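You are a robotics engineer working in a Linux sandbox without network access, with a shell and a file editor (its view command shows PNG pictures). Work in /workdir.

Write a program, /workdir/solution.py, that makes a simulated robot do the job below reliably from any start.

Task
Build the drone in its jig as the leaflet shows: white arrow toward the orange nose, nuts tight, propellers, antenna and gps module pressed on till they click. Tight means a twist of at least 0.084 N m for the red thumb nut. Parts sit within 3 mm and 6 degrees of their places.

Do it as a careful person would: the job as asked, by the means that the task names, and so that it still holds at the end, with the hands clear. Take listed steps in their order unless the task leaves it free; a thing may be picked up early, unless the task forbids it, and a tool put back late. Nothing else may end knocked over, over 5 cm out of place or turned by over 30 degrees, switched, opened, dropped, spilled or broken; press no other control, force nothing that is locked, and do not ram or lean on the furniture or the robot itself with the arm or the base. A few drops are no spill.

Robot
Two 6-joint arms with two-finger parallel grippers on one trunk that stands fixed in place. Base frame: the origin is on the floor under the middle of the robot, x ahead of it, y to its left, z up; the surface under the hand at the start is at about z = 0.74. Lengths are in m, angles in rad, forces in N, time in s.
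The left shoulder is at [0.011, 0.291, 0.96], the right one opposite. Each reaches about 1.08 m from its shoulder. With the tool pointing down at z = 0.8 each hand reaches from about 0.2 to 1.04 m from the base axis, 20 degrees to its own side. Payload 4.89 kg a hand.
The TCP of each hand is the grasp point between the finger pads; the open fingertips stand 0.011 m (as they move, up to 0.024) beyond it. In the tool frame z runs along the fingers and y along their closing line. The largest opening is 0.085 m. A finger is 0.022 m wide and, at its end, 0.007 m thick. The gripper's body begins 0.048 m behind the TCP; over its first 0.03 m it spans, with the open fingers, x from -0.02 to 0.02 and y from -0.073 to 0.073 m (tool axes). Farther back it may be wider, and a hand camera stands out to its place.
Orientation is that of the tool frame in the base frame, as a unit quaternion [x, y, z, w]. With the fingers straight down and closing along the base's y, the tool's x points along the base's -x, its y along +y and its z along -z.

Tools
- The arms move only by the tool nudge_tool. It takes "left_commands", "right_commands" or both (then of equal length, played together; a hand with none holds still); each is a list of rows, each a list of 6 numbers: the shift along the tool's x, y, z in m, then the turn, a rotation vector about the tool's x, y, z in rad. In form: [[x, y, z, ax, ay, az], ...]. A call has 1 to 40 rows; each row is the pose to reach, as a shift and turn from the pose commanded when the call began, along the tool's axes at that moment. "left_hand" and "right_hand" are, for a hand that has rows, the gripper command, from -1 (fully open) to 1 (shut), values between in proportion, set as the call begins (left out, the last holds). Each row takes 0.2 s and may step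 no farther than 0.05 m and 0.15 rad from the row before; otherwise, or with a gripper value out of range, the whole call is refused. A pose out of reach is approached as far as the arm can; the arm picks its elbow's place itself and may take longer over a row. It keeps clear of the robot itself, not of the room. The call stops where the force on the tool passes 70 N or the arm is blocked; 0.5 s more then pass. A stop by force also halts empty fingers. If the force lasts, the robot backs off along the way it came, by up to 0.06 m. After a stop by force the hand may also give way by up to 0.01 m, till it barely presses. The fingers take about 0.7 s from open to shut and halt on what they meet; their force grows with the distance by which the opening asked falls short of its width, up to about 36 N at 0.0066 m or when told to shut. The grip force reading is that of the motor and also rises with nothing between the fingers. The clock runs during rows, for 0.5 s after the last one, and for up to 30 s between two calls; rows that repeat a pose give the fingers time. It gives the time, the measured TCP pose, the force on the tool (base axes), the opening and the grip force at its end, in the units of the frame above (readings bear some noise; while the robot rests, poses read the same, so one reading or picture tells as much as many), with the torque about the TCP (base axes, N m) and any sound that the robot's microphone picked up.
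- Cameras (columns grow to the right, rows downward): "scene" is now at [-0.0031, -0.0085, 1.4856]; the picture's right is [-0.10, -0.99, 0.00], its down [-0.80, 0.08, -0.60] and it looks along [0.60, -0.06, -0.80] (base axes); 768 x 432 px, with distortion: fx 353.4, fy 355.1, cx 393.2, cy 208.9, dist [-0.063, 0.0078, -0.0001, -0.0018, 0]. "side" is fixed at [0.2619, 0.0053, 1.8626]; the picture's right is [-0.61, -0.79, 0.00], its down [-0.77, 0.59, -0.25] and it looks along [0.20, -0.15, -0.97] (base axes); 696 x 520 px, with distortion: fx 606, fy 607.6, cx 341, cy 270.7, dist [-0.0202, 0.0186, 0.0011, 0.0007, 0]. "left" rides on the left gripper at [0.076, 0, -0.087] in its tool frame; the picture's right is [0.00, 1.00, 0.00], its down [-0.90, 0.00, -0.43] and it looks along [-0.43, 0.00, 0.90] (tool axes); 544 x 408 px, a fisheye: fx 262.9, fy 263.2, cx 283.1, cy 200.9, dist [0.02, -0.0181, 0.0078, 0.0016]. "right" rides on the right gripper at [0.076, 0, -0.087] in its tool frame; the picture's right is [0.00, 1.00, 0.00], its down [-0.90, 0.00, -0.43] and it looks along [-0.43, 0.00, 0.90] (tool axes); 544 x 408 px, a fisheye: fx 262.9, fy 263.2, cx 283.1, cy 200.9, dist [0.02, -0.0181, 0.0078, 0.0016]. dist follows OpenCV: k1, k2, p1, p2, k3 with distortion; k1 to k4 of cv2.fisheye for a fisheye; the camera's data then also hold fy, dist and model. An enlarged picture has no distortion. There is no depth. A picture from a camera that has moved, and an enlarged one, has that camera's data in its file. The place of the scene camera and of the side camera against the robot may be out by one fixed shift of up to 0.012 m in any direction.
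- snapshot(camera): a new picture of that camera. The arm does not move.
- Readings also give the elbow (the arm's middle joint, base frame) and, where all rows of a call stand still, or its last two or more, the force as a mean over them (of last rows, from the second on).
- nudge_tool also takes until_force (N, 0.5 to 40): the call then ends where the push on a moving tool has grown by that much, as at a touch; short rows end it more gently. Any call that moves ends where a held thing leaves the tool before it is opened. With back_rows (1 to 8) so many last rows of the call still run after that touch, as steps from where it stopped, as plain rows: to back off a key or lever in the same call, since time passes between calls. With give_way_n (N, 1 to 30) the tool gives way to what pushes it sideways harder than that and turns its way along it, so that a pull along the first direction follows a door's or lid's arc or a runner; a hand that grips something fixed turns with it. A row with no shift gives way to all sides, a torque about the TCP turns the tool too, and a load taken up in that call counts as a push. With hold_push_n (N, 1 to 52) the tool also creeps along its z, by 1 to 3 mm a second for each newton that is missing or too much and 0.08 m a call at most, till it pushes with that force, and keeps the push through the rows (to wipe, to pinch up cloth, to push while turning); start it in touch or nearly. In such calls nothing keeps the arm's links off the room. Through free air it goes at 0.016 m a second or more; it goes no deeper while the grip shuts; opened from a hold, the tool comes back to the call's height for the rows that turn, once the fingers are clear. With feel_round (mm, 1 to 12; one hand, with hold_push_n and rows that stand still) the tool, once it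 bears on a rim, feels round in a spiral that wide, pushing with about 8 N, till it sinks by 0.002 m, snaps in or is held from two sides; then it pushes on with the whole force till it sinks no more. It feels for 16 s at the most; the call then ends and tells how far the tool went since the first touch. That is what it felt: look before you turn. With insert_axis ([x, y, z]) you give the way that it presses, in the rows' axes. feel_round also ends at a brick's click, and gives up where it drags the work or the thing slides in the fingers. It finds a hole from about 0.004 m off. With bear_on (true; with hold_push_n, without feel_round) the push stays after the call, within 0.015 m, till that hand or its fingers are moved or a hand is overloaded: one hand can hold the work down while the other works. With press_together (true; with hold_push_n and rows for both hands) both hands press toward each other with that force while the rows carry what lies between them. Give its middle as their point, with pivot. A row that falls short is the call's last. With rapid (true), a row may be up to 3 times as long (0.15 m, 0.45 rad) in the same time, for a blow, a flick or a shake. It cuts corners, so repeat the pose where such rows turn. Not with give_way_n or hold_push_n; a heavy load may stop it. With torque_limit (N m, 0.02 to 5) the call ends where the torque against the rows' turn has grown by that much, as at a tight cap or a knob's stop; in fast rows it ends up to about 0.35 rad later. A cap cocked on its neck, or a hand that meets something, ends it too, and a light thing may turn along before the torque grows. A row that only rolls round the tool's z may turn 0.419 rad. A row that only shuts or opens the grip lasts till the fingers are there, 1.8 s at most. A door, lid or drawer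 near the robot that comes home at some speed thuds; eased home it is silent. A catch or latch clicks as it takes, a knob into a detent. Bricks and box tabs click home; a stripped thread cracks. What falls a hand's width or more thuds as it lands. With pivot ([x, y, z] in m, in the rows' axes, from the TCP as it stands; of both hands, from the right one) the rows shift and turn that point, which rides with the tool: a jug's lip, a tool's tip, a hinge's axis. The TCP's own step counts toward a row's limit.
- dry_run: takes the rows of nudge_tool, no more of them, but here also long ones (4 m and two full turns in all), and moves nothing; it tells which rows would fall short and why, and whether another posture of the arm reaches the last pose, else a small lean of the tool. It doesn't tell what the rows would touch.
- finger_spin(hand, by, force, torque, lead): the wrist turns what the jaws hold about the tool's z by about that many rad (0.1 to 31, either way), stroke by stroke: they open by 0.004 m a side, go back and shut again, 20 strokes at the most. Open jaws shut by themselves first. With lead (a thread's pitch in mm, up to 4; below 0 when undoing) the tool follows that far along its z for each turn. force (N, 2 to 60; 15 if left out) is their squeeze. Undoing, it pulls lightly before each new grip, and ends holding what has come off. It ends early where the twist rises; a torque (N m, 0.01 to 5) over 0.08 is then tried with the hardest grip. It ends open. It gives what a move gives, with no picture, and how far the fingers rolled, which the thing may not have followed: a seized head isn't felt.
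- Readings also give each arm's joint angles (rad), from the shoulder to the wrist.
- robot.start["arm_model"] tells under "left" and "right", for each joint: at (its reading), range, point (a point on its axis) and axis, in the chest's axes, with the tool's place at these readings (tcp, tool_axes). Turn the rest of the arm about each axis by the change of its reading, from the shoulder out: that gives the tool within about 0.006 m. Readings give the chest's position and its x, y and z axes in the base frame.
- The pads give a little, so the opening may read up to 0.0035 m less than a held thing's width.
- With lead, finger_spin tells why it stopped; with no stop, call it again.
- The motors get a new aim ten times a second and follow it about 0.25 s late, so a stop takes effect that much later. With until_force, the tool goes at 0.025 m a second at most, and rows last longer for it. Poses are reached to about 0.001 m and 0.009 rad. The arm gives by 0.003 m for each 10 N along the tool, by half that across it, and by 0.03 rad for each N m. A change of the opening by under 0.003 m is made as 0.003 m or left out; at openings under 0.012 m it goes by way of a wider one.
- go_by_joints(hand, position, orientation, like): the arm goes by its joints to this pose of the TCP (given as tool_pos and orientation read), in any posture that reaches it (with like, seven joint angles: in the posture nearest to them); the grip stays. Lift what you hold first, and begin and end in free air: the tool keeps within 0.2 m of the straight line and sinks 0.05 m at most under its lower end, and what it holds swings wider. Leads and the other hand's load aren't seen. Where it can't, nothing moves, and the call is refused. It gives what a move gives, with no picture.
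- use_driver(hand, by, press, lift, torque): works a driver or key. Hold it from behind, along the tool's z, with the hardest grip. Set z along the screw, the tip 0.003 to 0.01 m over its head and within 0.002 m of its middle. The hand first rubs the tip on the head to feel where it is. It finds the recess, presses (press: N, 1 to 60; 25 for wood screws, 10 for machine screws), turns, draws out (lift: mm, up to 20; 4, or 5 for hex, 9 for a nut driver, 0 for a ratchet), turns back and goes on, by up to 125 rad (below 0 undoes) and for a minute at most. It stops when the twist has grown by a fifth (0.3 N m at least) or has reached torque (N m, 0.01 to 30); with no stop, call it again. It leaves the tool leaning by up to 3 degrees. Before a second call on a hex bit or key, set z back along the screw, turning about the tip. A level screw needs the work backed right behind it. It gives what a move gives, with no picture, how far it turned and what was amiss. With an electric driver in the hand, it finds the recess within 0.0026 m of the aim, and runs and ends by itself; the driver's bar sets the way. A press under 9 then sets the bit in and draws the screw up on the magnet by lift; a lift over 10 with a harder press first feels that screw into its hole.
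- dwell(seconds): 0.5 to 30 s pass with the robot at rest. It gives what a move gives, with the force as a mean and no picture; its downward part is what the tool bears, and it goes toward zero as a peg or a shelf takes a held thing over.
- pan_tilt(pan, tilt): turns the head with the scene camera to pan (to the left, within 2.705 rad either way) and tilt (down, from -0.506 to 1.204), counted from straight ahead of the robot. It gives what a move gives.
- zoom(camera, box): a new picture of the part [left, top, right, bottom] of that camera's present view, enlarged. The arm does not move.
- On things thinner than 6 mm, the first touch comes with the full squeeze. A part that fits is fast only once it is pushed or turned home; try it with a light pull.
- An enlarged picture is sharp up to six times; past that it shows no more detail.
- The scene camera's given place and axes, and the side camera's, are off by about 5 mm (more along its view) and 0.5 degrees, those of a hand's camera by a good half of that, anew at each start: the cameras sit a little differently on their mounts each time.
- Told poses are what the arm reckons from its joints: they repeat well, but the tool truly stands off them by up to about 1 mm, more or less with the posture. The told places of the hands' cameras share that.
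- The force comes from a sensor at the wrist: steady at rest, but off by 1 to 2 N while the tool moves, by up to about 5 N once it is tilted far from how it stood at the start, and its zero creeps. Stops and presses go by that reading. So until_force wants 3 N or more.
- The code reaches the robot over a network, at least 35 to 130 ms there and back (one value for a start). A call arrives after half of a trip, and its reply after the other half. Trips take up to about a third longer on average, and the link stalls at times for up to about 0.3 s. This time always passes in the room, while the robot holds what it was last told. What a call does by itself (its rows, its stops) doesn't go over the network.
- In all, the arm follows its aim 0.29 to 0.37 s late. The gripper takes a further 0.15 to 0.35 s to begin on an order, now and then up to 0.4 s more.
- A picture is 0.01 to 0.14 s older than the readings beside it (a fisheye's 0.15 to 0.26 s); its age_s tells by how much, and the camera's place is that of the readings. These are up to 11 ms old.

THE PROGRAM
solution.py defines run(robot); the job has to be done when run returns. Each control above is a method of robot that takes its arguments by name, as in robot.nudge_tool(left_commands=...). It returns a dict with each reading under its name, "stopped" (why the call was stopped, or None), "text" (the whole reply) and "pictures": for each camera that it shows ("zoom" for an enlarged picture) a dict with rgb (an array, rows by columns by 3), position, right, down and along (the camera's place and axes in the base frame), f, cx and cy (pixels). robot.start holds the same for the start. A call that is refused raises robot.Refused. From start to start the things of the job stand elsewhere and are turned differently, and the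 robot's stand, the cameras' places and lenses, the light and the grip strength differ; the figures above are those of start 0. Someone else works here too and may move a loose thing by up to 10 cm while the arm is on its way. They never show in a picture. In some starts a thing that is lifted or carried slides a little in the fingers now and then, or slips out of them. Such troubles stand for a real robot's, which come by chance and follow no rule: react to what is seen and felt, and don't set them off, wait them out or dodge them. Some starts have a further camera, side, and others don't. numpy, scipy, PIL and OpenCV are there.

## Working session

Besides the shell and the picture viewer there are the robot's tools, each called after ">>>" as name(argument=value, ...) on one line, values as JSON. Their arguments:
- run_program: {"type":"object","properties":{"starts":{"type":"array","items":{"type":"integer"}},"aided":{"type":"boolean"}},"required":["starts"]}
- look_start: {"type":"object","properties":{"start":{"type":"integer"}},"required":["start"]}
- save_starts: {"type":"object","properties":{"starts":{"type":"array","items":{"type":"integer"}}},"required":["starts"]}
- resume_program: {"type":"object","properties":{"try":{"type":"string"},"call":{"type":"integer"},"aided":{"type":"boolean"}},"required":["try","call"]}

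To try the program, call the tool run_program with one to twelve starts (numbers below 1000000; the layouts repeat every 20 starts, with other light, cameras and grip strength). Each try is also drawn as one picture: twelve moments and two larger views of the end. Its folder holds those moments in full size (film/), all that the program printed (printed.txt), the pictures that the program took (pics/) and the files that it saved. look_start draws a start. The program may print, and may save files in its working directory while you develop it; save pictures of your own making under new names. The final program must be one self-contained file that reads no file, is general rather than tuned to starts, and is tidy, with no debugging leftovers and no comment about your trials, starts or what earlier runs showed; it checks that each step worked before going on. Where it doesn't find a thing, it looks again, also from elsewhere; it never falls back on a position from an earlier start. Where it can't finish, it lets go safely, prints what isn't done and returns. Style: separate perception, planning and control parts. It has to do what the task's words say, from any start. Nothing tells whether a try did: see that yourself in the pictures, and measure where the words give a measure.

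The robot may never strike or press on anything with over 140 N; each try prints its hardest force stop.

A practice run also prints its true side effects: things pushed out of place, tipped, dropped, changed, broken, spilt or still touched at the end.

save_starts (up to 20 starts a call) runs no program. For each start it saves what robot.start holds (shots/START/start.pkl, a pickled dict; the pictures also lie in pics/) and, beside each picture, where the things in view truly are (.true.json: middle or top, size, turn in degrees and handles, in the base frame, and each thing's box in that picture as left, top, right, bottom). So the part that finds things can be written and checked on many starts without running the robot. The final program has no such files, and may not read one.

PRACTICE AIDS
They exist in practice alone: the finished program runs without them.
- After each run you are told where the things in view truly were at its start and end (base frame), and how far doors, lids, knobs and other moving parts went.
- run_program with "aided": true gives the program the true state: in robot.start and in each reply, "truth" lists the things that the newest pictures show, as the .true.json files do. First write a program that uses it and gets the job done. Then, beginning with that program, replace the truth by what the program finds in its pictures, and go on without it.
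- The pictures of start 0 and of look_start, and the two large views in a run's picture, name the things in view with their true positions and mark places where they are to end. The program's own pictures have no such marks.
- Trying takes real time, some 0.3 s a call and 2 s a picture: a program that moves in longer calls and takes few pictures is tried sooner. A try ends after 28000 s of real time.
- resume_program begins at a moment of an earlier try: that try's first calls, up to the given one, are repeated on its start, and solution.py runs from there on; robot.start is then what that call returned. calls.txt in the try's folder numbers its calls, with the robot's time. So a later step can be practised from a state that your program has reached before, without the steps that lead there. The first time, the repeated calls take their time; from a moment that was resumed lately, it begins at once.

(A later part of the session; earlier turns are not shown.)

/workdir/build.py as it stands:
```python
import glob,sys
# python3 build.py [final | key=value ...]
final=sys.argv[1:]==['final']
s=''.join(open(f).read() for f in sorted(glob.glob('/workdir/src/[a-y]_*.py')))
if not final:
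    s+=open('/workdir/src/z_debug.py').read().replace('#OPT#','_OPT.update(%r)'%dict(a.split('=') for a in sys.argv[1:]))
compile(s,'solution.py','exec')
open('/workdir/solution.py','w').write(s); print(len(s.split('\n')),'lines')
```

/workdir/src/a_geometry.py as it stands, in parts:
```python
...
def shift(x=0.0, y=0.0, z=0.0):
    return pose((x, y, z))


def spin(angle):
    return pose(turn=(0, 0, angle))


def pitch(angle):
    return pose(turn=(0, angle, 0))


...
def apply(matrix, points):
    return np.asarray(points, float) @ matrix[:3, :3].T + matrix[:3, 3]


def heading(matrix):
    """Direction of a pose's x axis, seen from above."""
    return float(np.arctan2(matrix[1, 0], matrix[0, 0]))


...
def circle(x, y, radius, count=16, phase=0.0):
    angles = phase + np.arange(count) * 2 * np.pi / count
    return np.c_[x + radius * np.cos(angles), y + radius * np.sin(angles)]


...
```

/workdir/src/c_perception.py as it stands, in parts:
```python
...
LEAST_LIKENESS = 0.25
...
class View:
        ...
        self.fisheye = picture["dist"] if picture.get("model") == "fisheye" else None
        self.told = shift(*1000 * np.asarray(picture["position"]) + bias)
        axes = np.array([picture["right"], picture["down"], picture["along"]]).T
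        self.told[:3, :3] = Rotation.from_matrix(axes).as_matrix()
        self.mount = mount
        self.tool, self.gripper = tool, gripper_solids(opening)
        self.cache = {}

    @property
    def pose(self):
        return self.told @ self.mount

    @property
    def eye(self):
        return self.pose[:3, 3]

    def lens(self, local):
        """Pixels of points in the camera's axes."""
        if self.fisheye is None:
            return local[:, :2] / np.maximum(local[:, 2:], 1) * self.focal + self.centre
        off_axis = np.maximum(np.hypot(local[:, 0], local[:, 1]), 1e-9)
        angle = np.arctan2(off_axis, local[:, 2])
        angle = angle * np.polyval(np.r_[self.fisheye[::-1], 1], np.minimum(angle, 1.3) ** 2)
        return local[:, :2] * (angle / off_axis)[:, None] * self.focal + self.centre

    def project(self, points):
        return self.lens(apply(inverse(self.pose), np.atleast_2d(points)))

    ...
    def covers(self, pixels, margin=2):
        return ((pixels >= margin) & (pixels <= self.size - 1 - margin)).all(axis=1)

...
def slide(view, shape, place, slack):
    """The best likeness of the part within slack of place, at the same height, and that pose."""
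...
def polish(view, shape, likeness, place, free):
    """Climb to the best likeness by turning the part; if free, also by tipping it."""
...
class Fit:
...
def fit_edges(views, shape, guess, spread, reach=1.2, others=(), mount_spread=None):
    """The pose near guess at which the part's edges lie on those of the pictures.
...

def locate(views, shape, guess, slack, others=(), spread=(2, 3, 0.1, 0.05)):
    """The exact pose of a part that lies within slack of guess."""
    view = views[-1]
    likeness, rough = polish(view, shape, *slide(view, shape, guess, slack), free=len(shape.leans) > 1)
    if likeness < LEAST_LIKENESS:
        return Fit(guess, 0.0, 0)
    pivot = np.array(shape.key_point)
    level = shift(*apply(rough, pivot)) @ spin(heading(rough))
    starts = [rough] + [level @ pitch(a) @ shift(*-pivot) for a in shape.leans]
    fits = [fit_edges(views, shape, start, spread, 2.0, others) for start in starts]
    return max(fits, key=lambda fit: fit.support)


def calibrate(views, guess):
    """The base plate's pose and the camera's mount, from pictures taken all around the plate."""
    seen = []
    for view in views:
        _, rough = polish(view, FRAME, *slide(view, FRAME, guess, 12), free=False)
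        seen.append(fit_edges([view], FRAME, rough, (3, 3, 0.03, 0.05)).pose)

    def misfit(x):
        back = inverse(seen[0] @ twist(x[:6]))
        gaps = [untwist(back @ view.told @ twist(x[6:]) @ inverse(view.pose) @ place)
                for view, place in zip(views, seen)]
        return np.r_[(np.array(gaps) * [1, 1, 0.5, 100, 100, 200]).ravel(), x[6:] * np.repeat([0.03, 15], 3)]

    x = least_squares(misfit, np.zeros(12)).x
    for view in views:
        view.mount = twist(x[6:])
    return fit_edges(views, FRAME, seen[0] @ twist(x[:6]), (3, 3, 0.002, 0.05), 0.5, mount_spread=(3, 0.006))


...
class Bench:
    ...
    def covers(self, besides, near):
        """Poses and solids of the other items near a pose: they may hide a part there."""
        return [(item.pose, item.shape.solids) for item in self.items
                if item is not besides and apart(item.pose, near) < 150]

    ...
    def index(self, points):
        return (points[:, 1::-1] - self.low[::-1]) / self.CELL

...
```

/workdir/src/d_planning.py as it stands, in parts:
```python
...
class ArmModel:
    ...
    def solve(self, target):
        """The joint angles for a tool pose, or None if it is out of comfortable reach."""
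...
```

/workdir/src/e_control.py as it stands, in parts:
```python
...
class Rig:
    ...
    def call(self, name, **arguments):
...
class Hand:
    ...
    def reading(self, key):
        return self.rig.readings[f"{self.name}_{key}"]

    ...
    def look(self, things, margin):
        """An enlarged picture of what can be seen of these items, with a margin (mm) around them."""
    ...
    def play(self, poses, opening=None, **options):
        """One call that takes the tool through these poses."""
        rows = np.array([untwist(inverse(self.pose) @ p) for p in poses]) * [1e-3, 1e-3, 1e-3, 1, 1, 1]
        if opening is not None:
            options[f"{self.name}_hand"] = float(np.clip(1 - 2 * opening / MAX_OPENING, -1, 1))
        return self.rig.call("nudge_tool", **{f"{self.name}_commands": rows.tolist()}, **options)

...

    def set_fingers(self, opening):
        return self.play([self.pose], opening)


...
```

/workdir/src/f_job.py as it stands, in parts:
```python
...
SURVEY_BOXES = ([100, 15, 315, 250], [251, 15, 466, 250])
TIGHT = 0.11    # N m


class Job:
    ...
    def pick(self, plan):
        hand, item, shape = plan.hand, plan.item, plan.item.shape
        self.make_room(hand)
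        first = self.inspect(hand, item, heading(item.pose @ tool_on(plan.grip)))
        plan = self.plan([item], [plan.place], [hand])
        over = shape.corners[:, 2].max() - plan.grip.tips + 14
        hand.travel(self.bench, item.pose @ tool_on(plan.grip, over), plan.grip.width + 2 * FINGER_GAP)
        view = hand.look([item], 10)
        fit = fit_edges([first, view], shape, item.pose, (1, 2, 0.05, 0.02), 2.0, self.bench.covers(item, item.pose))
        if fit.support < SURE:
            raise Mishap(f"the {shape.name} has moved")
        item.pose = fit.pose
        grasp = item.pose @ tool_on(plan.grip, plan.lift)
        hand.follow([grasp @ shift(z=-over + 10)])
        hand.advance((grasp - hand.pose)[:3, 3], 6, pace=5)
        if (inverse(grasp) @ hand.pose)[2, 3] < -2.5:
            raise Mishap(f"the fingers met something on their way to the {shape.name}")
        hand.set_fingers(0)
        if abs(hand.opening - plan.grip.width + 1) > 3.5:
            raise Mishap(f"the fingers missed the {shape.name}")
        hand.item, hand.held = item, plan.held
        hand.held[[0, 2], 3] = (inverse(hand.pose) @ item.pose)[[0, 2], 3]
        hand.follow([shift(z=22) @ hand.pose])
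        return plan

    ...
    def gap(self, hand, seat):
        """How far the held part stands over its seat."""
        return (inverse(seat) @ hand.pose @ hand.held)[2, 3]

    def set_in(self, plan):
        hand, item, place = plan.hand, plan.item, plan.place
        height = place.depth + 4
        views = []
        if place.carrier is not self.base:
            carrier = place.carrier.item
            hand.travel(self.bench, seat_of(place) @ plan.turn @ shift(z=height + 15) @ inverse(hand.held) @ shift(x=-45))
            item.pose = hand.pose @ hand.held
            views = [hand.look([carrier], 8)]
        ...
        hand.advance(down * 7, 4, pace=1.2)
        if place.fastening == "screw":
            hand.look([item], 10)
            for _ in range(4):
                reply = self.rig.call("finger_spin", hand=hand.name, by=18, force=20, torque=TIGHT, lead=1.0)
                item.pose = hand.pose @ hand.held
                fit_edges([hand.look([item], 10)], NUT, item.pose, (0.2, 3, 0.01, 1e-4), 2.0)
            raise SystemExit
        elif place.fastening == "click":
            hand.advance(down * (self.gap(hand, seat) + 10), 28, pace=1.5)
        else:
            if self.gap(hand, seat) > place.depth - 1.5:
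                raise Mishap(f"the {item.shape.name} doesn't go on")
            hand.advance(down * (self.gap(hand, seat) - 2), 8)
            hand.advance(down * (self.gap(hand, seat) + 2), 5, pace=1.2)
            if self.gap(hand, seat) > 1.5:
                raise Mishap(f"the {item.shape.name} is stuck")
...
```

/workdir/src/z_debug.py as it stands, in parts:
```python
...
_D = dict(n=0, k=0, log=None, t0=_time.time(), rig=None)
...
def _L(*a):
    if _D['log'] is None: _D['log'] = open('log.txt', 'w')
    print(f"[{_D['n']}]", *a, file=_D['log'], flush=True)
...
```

View /tmp/a.png

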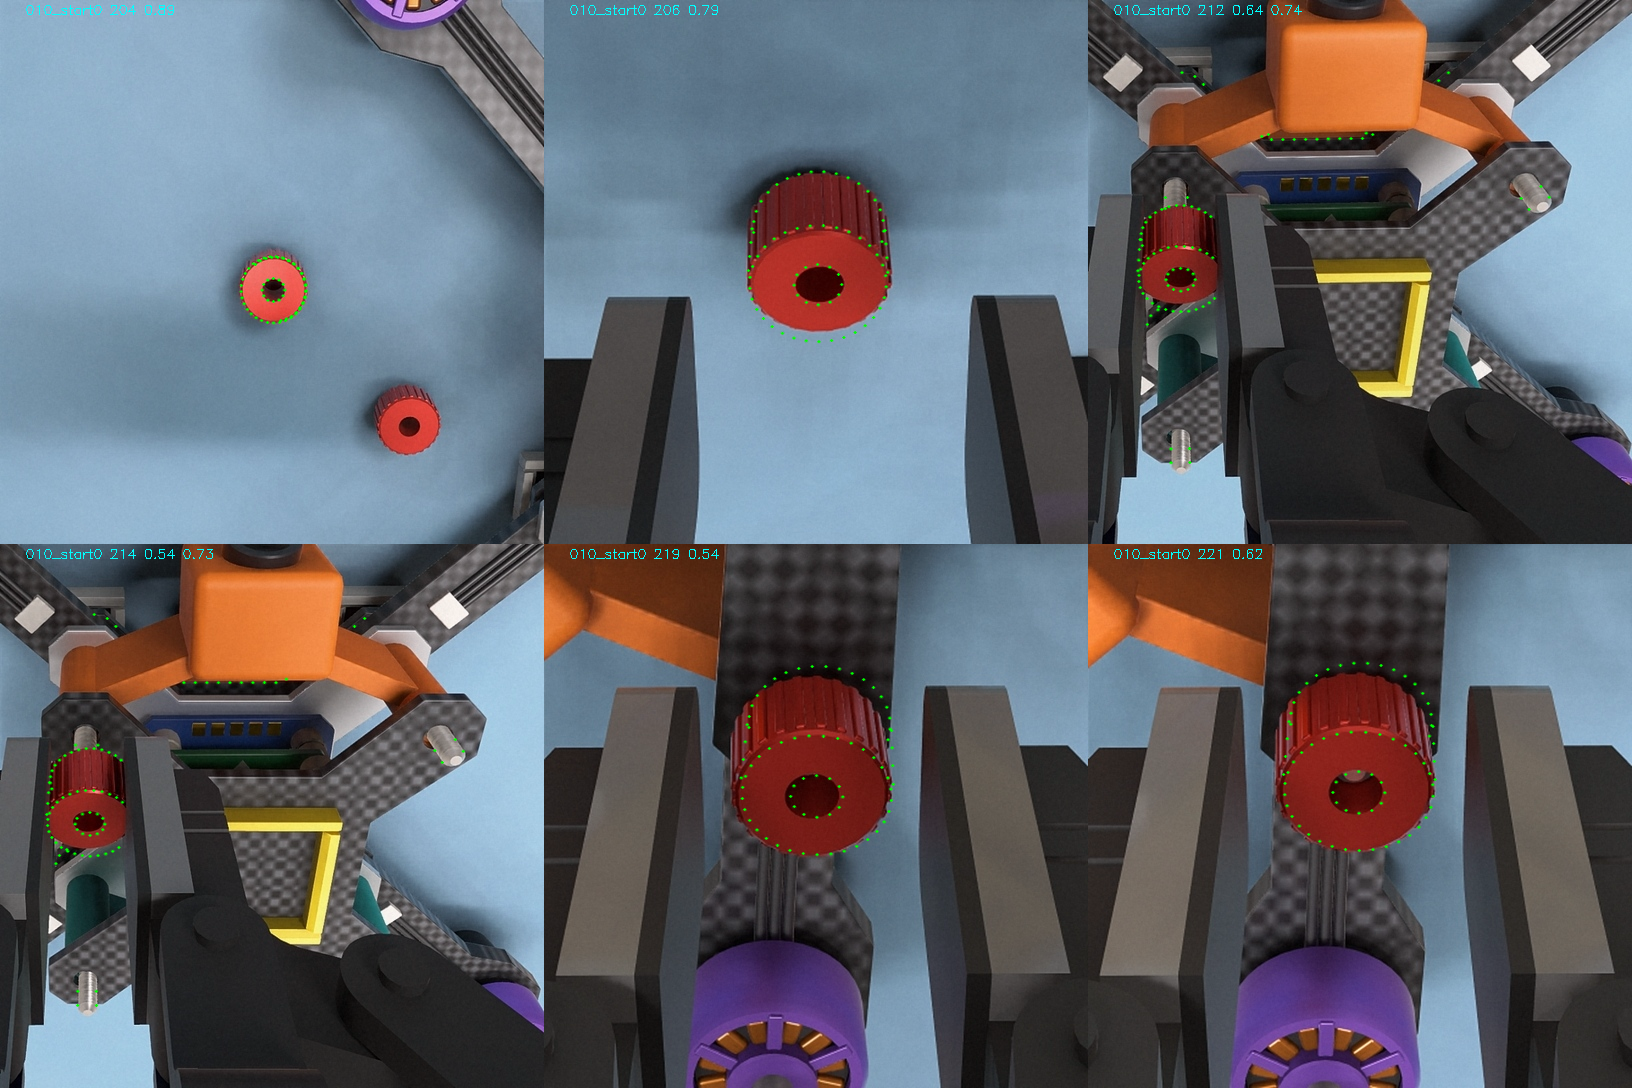

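```bash
cd /workdir; python3 - <<'E'
s=open('src/c_perception.py').read()
a=s.index("def locate("); b=s.index("def calibrate(")
s=s[:a]+'''def sighted(views, shape, guess, slack):
    """The rough pose of a part within slack of guess; with two views, at the height where both see it."""
    likeness, rough = polish(views[-1], shape, *slide(views[-1], shape, guess, slack), free=False)
    if len(views) > 1:
        keys = [apply(slide(view, shape, rough, slack)[1], shape.key_point) for view in views]
        across = [np.eye(3) - np.outer(ray, ray) / (ray @ ray) for ray in (k - v.eye for k, v in zip(keys, views))]
        meeting = np.linalg.solve(sum(across) + 1e-3 * np.eye(3), sum(a @ k for a, k in zip(across, keys)) + 1e-3 * keys[-1])
        rough = shift(*meeting - apply(rough, shape.key_point)) @ rough
    return likeness, rough


def locate(views, shape, guess, slack, others=()):
    """The exact pose of a loose part within slack of guess: lying as usual if that fits, else tipped."""
    likeness, rough = sighted(views, shape, guess, slack)
    if likeness < LEAST_LIKENESS:
        return Fit(guess, 0.0, 0)
    pivot = np.array(shape.key_point)
    level = shift(*apply(rough, pivot)) @ spin(heading(rough))

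    def best(starts, tilt):
        fits = [fit_edges(views, shape, start, (2, 3, tilt, 0.05), 2.0, others) for start in starts]
        return max(fits, key=lambda fit: fit.support)

    usual = best([level @ pitch(a) @ shift(*-pivot) for a in shape.leans], 0.1 if shape.radius > 25 else 0.01)
    if usual.support > 0.78:
        return usual
    tips = [level @ pose(turn=(*axis, 0)) @ shift(*-pivot) for a in (0.25, 0.6) for axis in circle(0, 0, a, 6)]
    tips = sorted((polish(views[-1], shape, *slide(views[-1], shape, tip, 4), free=True) for tip in tips),
                  key=lambda tried: -tried[0])
    tipped = best([guess, rough] + [place for _, place in tips[:4]], 0.1)
    return tipped if tipped.support > usual.support + 0.06 else usual


'''+s[b:]
open('src/c_perception.py','w').write(s)
s=open('src/f_job.py').read()
s=s.replace("fit = fit_edges([first, view], shape, item.pose, (1, 2, 0.05, 0.02), 2.0, self.bench.covers(item, item.pose))","fit = locate([first, view], shape, item.pose, 8, self.bench.covers(item, item.pose))")
a=s.index("            hand.look([item], 10)\n            for _ in range(4)"); b=s.index('        elif place.fastening == "click"')
s=s[:a]+'''            self.screw_on(hand, seat)
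'''+s[b:]
s=s.replace('''    def set_in(self, plan):''','''    def screw_on(self, hand, seat):
        hand.roll(hand.roll_room[0] - 0.15, hold_push_n=3)
        for _ in range(5):
            hand.set_fingers(21)
            hand.roll(hand.roll_room[1] + 0.15)
            hand.set_fingers(11)
            reply = hand.roll(hand.roll_room[0] - 0.15, PITCH, torque_limit=0.05)
            _L(hand.reading("wrist_torque"), hand.reading("grasp_force"), self.gap(hand, seat))
        for _ in range(3):
            hand.set_fingers(21)
            hand.roll(hand.roll_room[1] + 0.15)
            hand.set_fingers(0)
            while hand.roll_room[0] > 0.8:
                reply = hand.roll(0.6 if abs(hand.reading("wrist_torque")[2]) < 0.025 else 0.12, PITCH, pace=0.2, torque_limit=0.04)
                _L(hand.reading("wrist_torque"), hand.reading("grasp_force"), self.gap(hand, seat))
                _D['k'] += abs(hand.reading("wrist_torque")[2]) > 0.025
                if _D['k'] > 22: raise SystemExit
        raise SystemExit

    def set_in(self, plan):''')
s=s.replace("TIGHT = 0.11    # N m","TIGHT = 0.11    # N m\nPITCH = 1.0")
open('src/f_job.py','w').write(s)
s=open('src/e_control.py').read()
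s=s.replace('''    def set_fingers(self''','''    @property
    def roll_room(self):
        """How far the wrist may still roll about the tool's z, forward and back."""
        return sorted(-self.arm.winding * (np.array([-2.96, 2.96]) - self.reading("joint angles")[-1]), reverse=True)

    def roll(self, angle, lead=0.0, pace=0.41, **options):
        """Turn about the tool's z, going along it by lead for each full turn."""
        angles = np.linspace(0, angle, int(abs(angle) / pace) + 2)[1:]
        rows = [[0, 0, 1e-3 * lead * a / (2 * np.pi), 0, 0, a] for a in angles.tolist()]
        return self.rig.call("nudge_tool", **{f"{self.name}_commands": rows}, **options)

    def set_fingers(self''')
s=s.replace('''        return self.play([self.pose], opening)''','''        return self.play([self.pose], opening)''')
open('src/e_control.py','w').write(s)
E
ls runs/010_start0/state; python3 build.py resume=/workdir/runs/010_start0/state/202.pkl
```

```text
185.pkl
202.pkl
1678 lines
```

>>> resume_program(try="010_start0", call=202)

```text
start 0: the program ran to its end; ended at 435 s after 92 calls; force stops 0; side effects: kit frame is still touched; picture: runs/011_start0/film.png
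truly, at the start (base frame, m): motor arm middle [0.425, 0.032, 0.762], turned -60.0 degrees; motor arm middle [0.456, -0.144, 0.765], turned -24.0 degrees; motor arm middle [0.512, -0.007, 0.766], turned -71.0 degrees; motor arm middle [0.694, -0.006, 0.766], turned -40.0 degrees; silver clamp plate middle [0.71, -0.3, 0.76], turned -90.0 degrees; blue speed controller middle [0.521, -0.259, 0.754], turned -147.0 degrees; green flight controller middle [0.517, -0.357, 0.754], turned -113.0 degrees; orange camera pod middle [0.618, -0.298, 0.762], turned -90.0 degrees; teal tail mount middle [0.615, -0.4, 0.762], turned -90.0 degrees; top plate middle [0.71, -0.402, 0.762], turned -90.0 degrees; red thumb nut middle [0.608, -0.189, 0.755], turned -61.0 degrees; red thumb nut middle [0.443, -0.323, 0.755], turned -113.0 degrees; red thumb nut middle [0.46, -0.371, 0.755], turned -90.0 degrees; red thumb nut middle [0.578, -0.219, 0.755], turned 23.0 degrees; white gps module middle [0.513, -0.431, 0.757], turned -88.0 degrees; push-in antenna middle [0.47, -0.492, 0.784], turned -90.0 degrees
truly, at the end (base frame, m): motor arm middle [0.549, -0.167, 0.771], turned -134.0 degrees; motor arm middle [0.641, -0.073, 0.771], turned 46.0 degrees; motor arm middle [0.642, -0.166, 0.771], turned -45.0 degrees; motor arm middle [0.548, -0.074, 0.771], turned 138.0 degrees; silver clamp plate middle [0.595, -0.119, 0.769], turned -90.0 degrees; blue speed controller middle [0.599, -0.119, 0.775], turned -91.0 degrees; green flight controller middle [0.595, -0.119, 0.784], turned -91.0 degrees; orange camera pod middle [0.548, -0.119, 0.782], turned -90.0 degrees; teal tail mount middle [0.638, -0.119, 0.782], turned -91.0 degrees; top plate middle [0.594, -0.119, 0.798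], turned -91.0 degrees; red thumb nut middle [0.608, -0.189, 0.755], turned -61.0 degrees; red thumb nut middle [0.443, -0.323, 0.755], turned -113.0 degrees; red thumb nut middle [0.46, -0.371, 0.755], turned -90.0 degrees; red thumb nut middle [0.507, -0.18, 0.756], turned 59.0 degrees; white gps module middle [0.513, -0.431, 0.757], turned -88.0 degrees; push-in antenna middle [0.47, -0.492, 0.784], turned -90.0 degrees
```

```bash
cd /workdir; grep -v 'follow<\|^ ' runs/011_start0/log.txt | cut -c1-200 | head -34;  cd dev; python3 fv.py 011 $(grep 'fit.*thumb' ../runs/011_start0/log.txt | sed 's/^\[\([0-9]*\)\].*/\1/' | uniq | tail -3)
```

```text
[202] === thumb nut right at (579.7,-218.5,750.0 y0.0 l0.0) cost 3.2 cpu 1 real 50
[204]    fit best<locate thumb nut v[204] (578.3,-218.0,749.4 y0.0 l0.3) s0.81/63 d(-0.19 0.12 -0.58 | -0.0 -0.3 -0.0)
[206]    fit best<locate thumb nut v[204, 206] (578.5,-218.2,748.6 y0.0 l0.5) s0.71/136 d(-0.41 0.02 0.16 | 0.2 -0.5 0.0)
[206]    fit best<locate thumb nut v[204, 206] (580.2,-218.5,748.0 y0.0 l9.5) s0.64/136 d(1.94 -0.49 -1.39 | -1.7 -9.1 -0.1)
[206]    fit best<locate thumb nut v[204, 206] (580.3,-218.5,748.0 y0.0 l9.5) s0.66/136 d(1.34 -0.20 -0.45 | -1.7 -9.1 -0.1)
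[206]    fit best<locate thumb nut v[204, 206] (580.5,-217.8,748.2 y-3.0 l10.9) s0.68/136 d(0.04 0.57 -0.55 | -0.7 3.4 -0.1)
[206]    fit best<locate thumb nut v[204, 206] (580.4,-218.0,748.3 y-0.5 l10.7) s0.67/136 d(0.23 0.39 -0.41 | -1.4 2.1 -0.1)
[206]    fit best<locate thumb nut v[204, 206] (580.3,-218.2,748.2 y1.9 l10.2) s0.68/136 d(0.08 0.32 -0.44 | -1.6 3.0 -0.0)
[206]    fit best<locate thumb nut v[204, 206] (580.3,-218.2,748.2 y1.7 l10.2) s0.69/138 d(0.16 0.58 -0.43 | 0.1 2.5 0.0)
[208] t297 r advance<pick r3 {'until_force': 6} -> (579.0,-218.7,775.3 y179.8 l0.7) F[0.3, 0.1, 0.6] w23.4 
[209] t298 r set_fingers<pick r1 {'right_hand': 1.0} -> (579.0,-218.6,775.3 y179.8 l0.7) F[-0.4, -0.4, 0.7] w12.3 
[210]    plan Grip(x=0, tips=1.8, side=3.141592653589793, width=13.2, cost=0.0, lift=2.0) lift 0.0 cost 3.2
[212]    fit line_up<set_in thumb nut v[212] (564.4,-150.0,808.4 y-0.2 l4.0) s0.71/56 d(2.16 0.62 -0.67 | 0.9 -4.0 0.0)
[212]    fit line_up<set_in base plate v[212] (594.7,-119.7,750.0 y179.5 l0.1) s0.73/425 d(0.09 0.31 0.02 | 0.1 -0.0 -0.3)
[214]    fit line_up<set_in thumb nut v[214] (563.5,-151.7,808.4 y-0.2 l0.8) s0.69/55 d(0.71 -0.14 -0.95 | 0.5 -0.7 -0.0)
[214]    fit line_up<set_in base plate v[214] (595.1,-120.0,750.0 y179.5 l0.1) s0.69/396 d(-0.33 0.55 0.04 | 0.1 -0.0 -0.3)
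[216] t306 r advance<set_in r6 {'until_force': 4} -> (563.4,-151.6,831.1 y179.3 l4.7) F[0.3, 0.2, 0.3] w12.3 
[217] t309 r roll<screw_on r7 {'hold_push_n': 3} -> (563.0,-151.0,830.3 y33.4 l5.0) F[-1.0, 0.5, 3.5] w12.3 
[218] t310 r set_fingers<screw_on r1 {'right_hand': 0.506} -> (563.0,-150.9,829.2 y33.9 l5.0) F[0.1, -0.2, 0.6] w21.7 
[219] t313 r roll<screw_on r14  -> (562.7,-151.0,829.4 y-4.5 l4.8) F[0.4, 0.4, 0.6] w21.7 
[220] t314 r set_fingers<screw_on r1 {'right_hand': 0.741} -> (562.8,-151.0,829.4 y-4.5 l4.8) F[-0.1, 0.1, 0.9] w13.3 
[221] t318 r roll<screw_on r14 {'torque_limit': 0.05} -> (562.4,-151.4,827.8 y33.6 l5.2) F[-0.2, -0.2, 0.6] w12.3 
[221] [0.02, 0.02, -0.01] 5.7 2.6887837993602126
[222] t320 r set_fingers<screw_on r1 {'right_hand': 0.506} -> (562.4,-151.5,827.8 y33.6 l4.9) F[0.1, 0.0, 0.3] w21.3 
[223] t323 r roll<screw_on r14  -> (562.7,-151.4,827.9 y-4.6 l5.0) F[-0.5, -0.1, 0.0] w21.3 
[224] t324 r set_fingers<screw_on r1 {'right_hand': 0.741} -> (562.8,-151.3,827.9 y-4.6 l5.0) F[0.3, 0.1, 0.3] w11.2 
[225] t328 r roll<screw_on r14 {'torque_limit': 0.05} -> (562.8,-151.2,827.3 y33.3 l4.9) F[0.0, -0.1, 0.5] w11.2 
[225] [0.01, -0.01, 0.0] 0.1 2.1696123685787327
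[226] t329 r set_fingers<screw_on r1 {'right_hand': 0.506} -> (562.8,-151.1,827.3 y33.9 l4.9) F[0.2, 0.0, 0.5] w21.3 
[227] t333 r roll<screw_on r14  -> (562.6,-151.0,827.3 y-4.5 l4.9) F[0.3, 0.0, 0.2] w21.3 
[228] t334 r set_fingers<screw_on r1 {'right_hand': 0.741} -> (562.7,-150.9,827.4 y-4.5 l4.9) F[0.0, -0.1, 0.4] w11.2 
[229] t338 r roll<screw_on r14 {'torque_limit': 0.05} -> (563.1,-151.1,826.9 y33.4 l5.0) F[0.0, -0.1, 0.3] w11.2 
[229] [0.02, -0.01, 0.0] 0.0 1.7761966034518757
[230] t339 r set_fingers<screw_on r1 {'right_hand': 0.506} -> (563.2,-151.3,826.8 y33.4 l5.0) F[0.2, 0.0, 0.2] w21.3 
```

View /tmp/a.png

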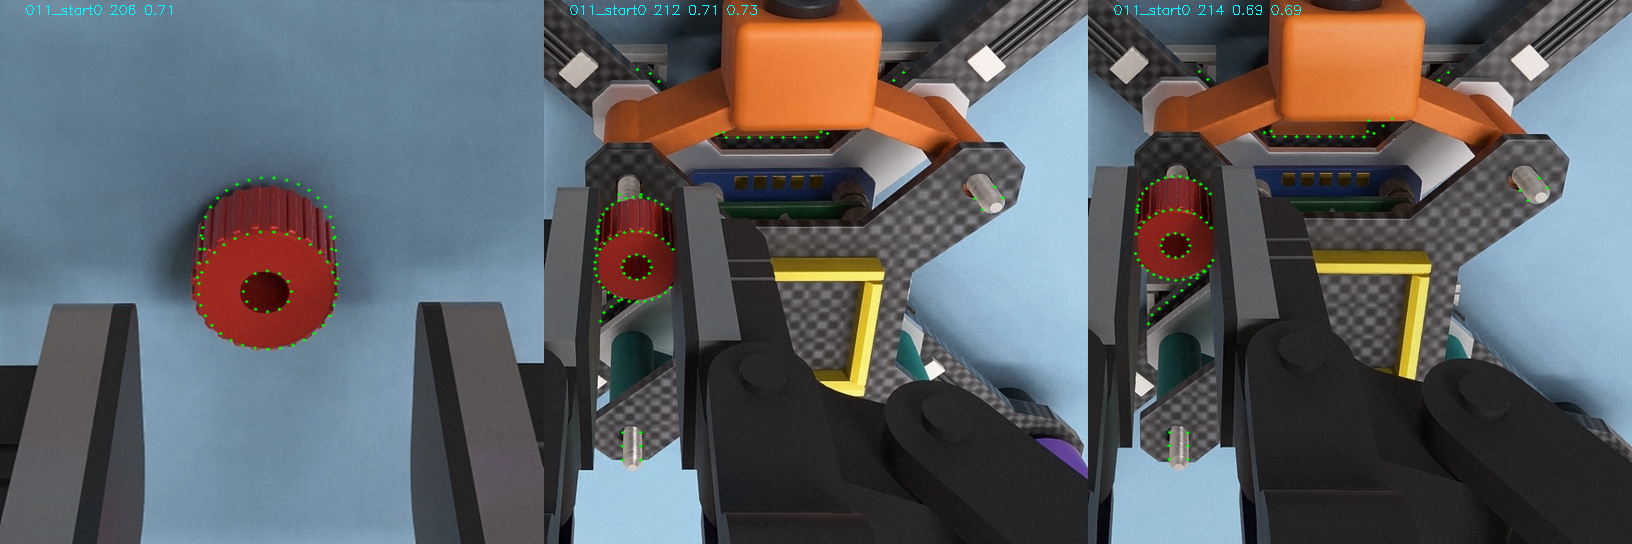

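```bash
cd /workdir; ls; wc -l src/*.py; cat build.py
```

```text
build.py
dev
mont.py
pics
runs
shots
solution.py
src
start0
  118 src/a_geometry.py
  369 src/b_kit.py
  496 src/c_perception.py
  202 src/d_planning.py
  149 src/e_control.py
  239 src/f_job.py
  104 src/z_debug.py
 1677 total
import glob,sys
# python3 build.py [final | key=value ...]
final=sys.argv[1:]==['final']
s=''.join(open(f).read() for f in sorted(glob.glob('/workdir/src/[a-y]_*.py')))
if not final:
    s+=open('/workdir/src/z_debug.py').read().replace('#OPT#','_OPT.update(%r)'%dict(a.split('=') for a in sys.argv[1:]))
compile(s,'solution.py','exec')
open('/workdir/solution.py','w').write(s); print(len(s.split('\n')),'lines')
```

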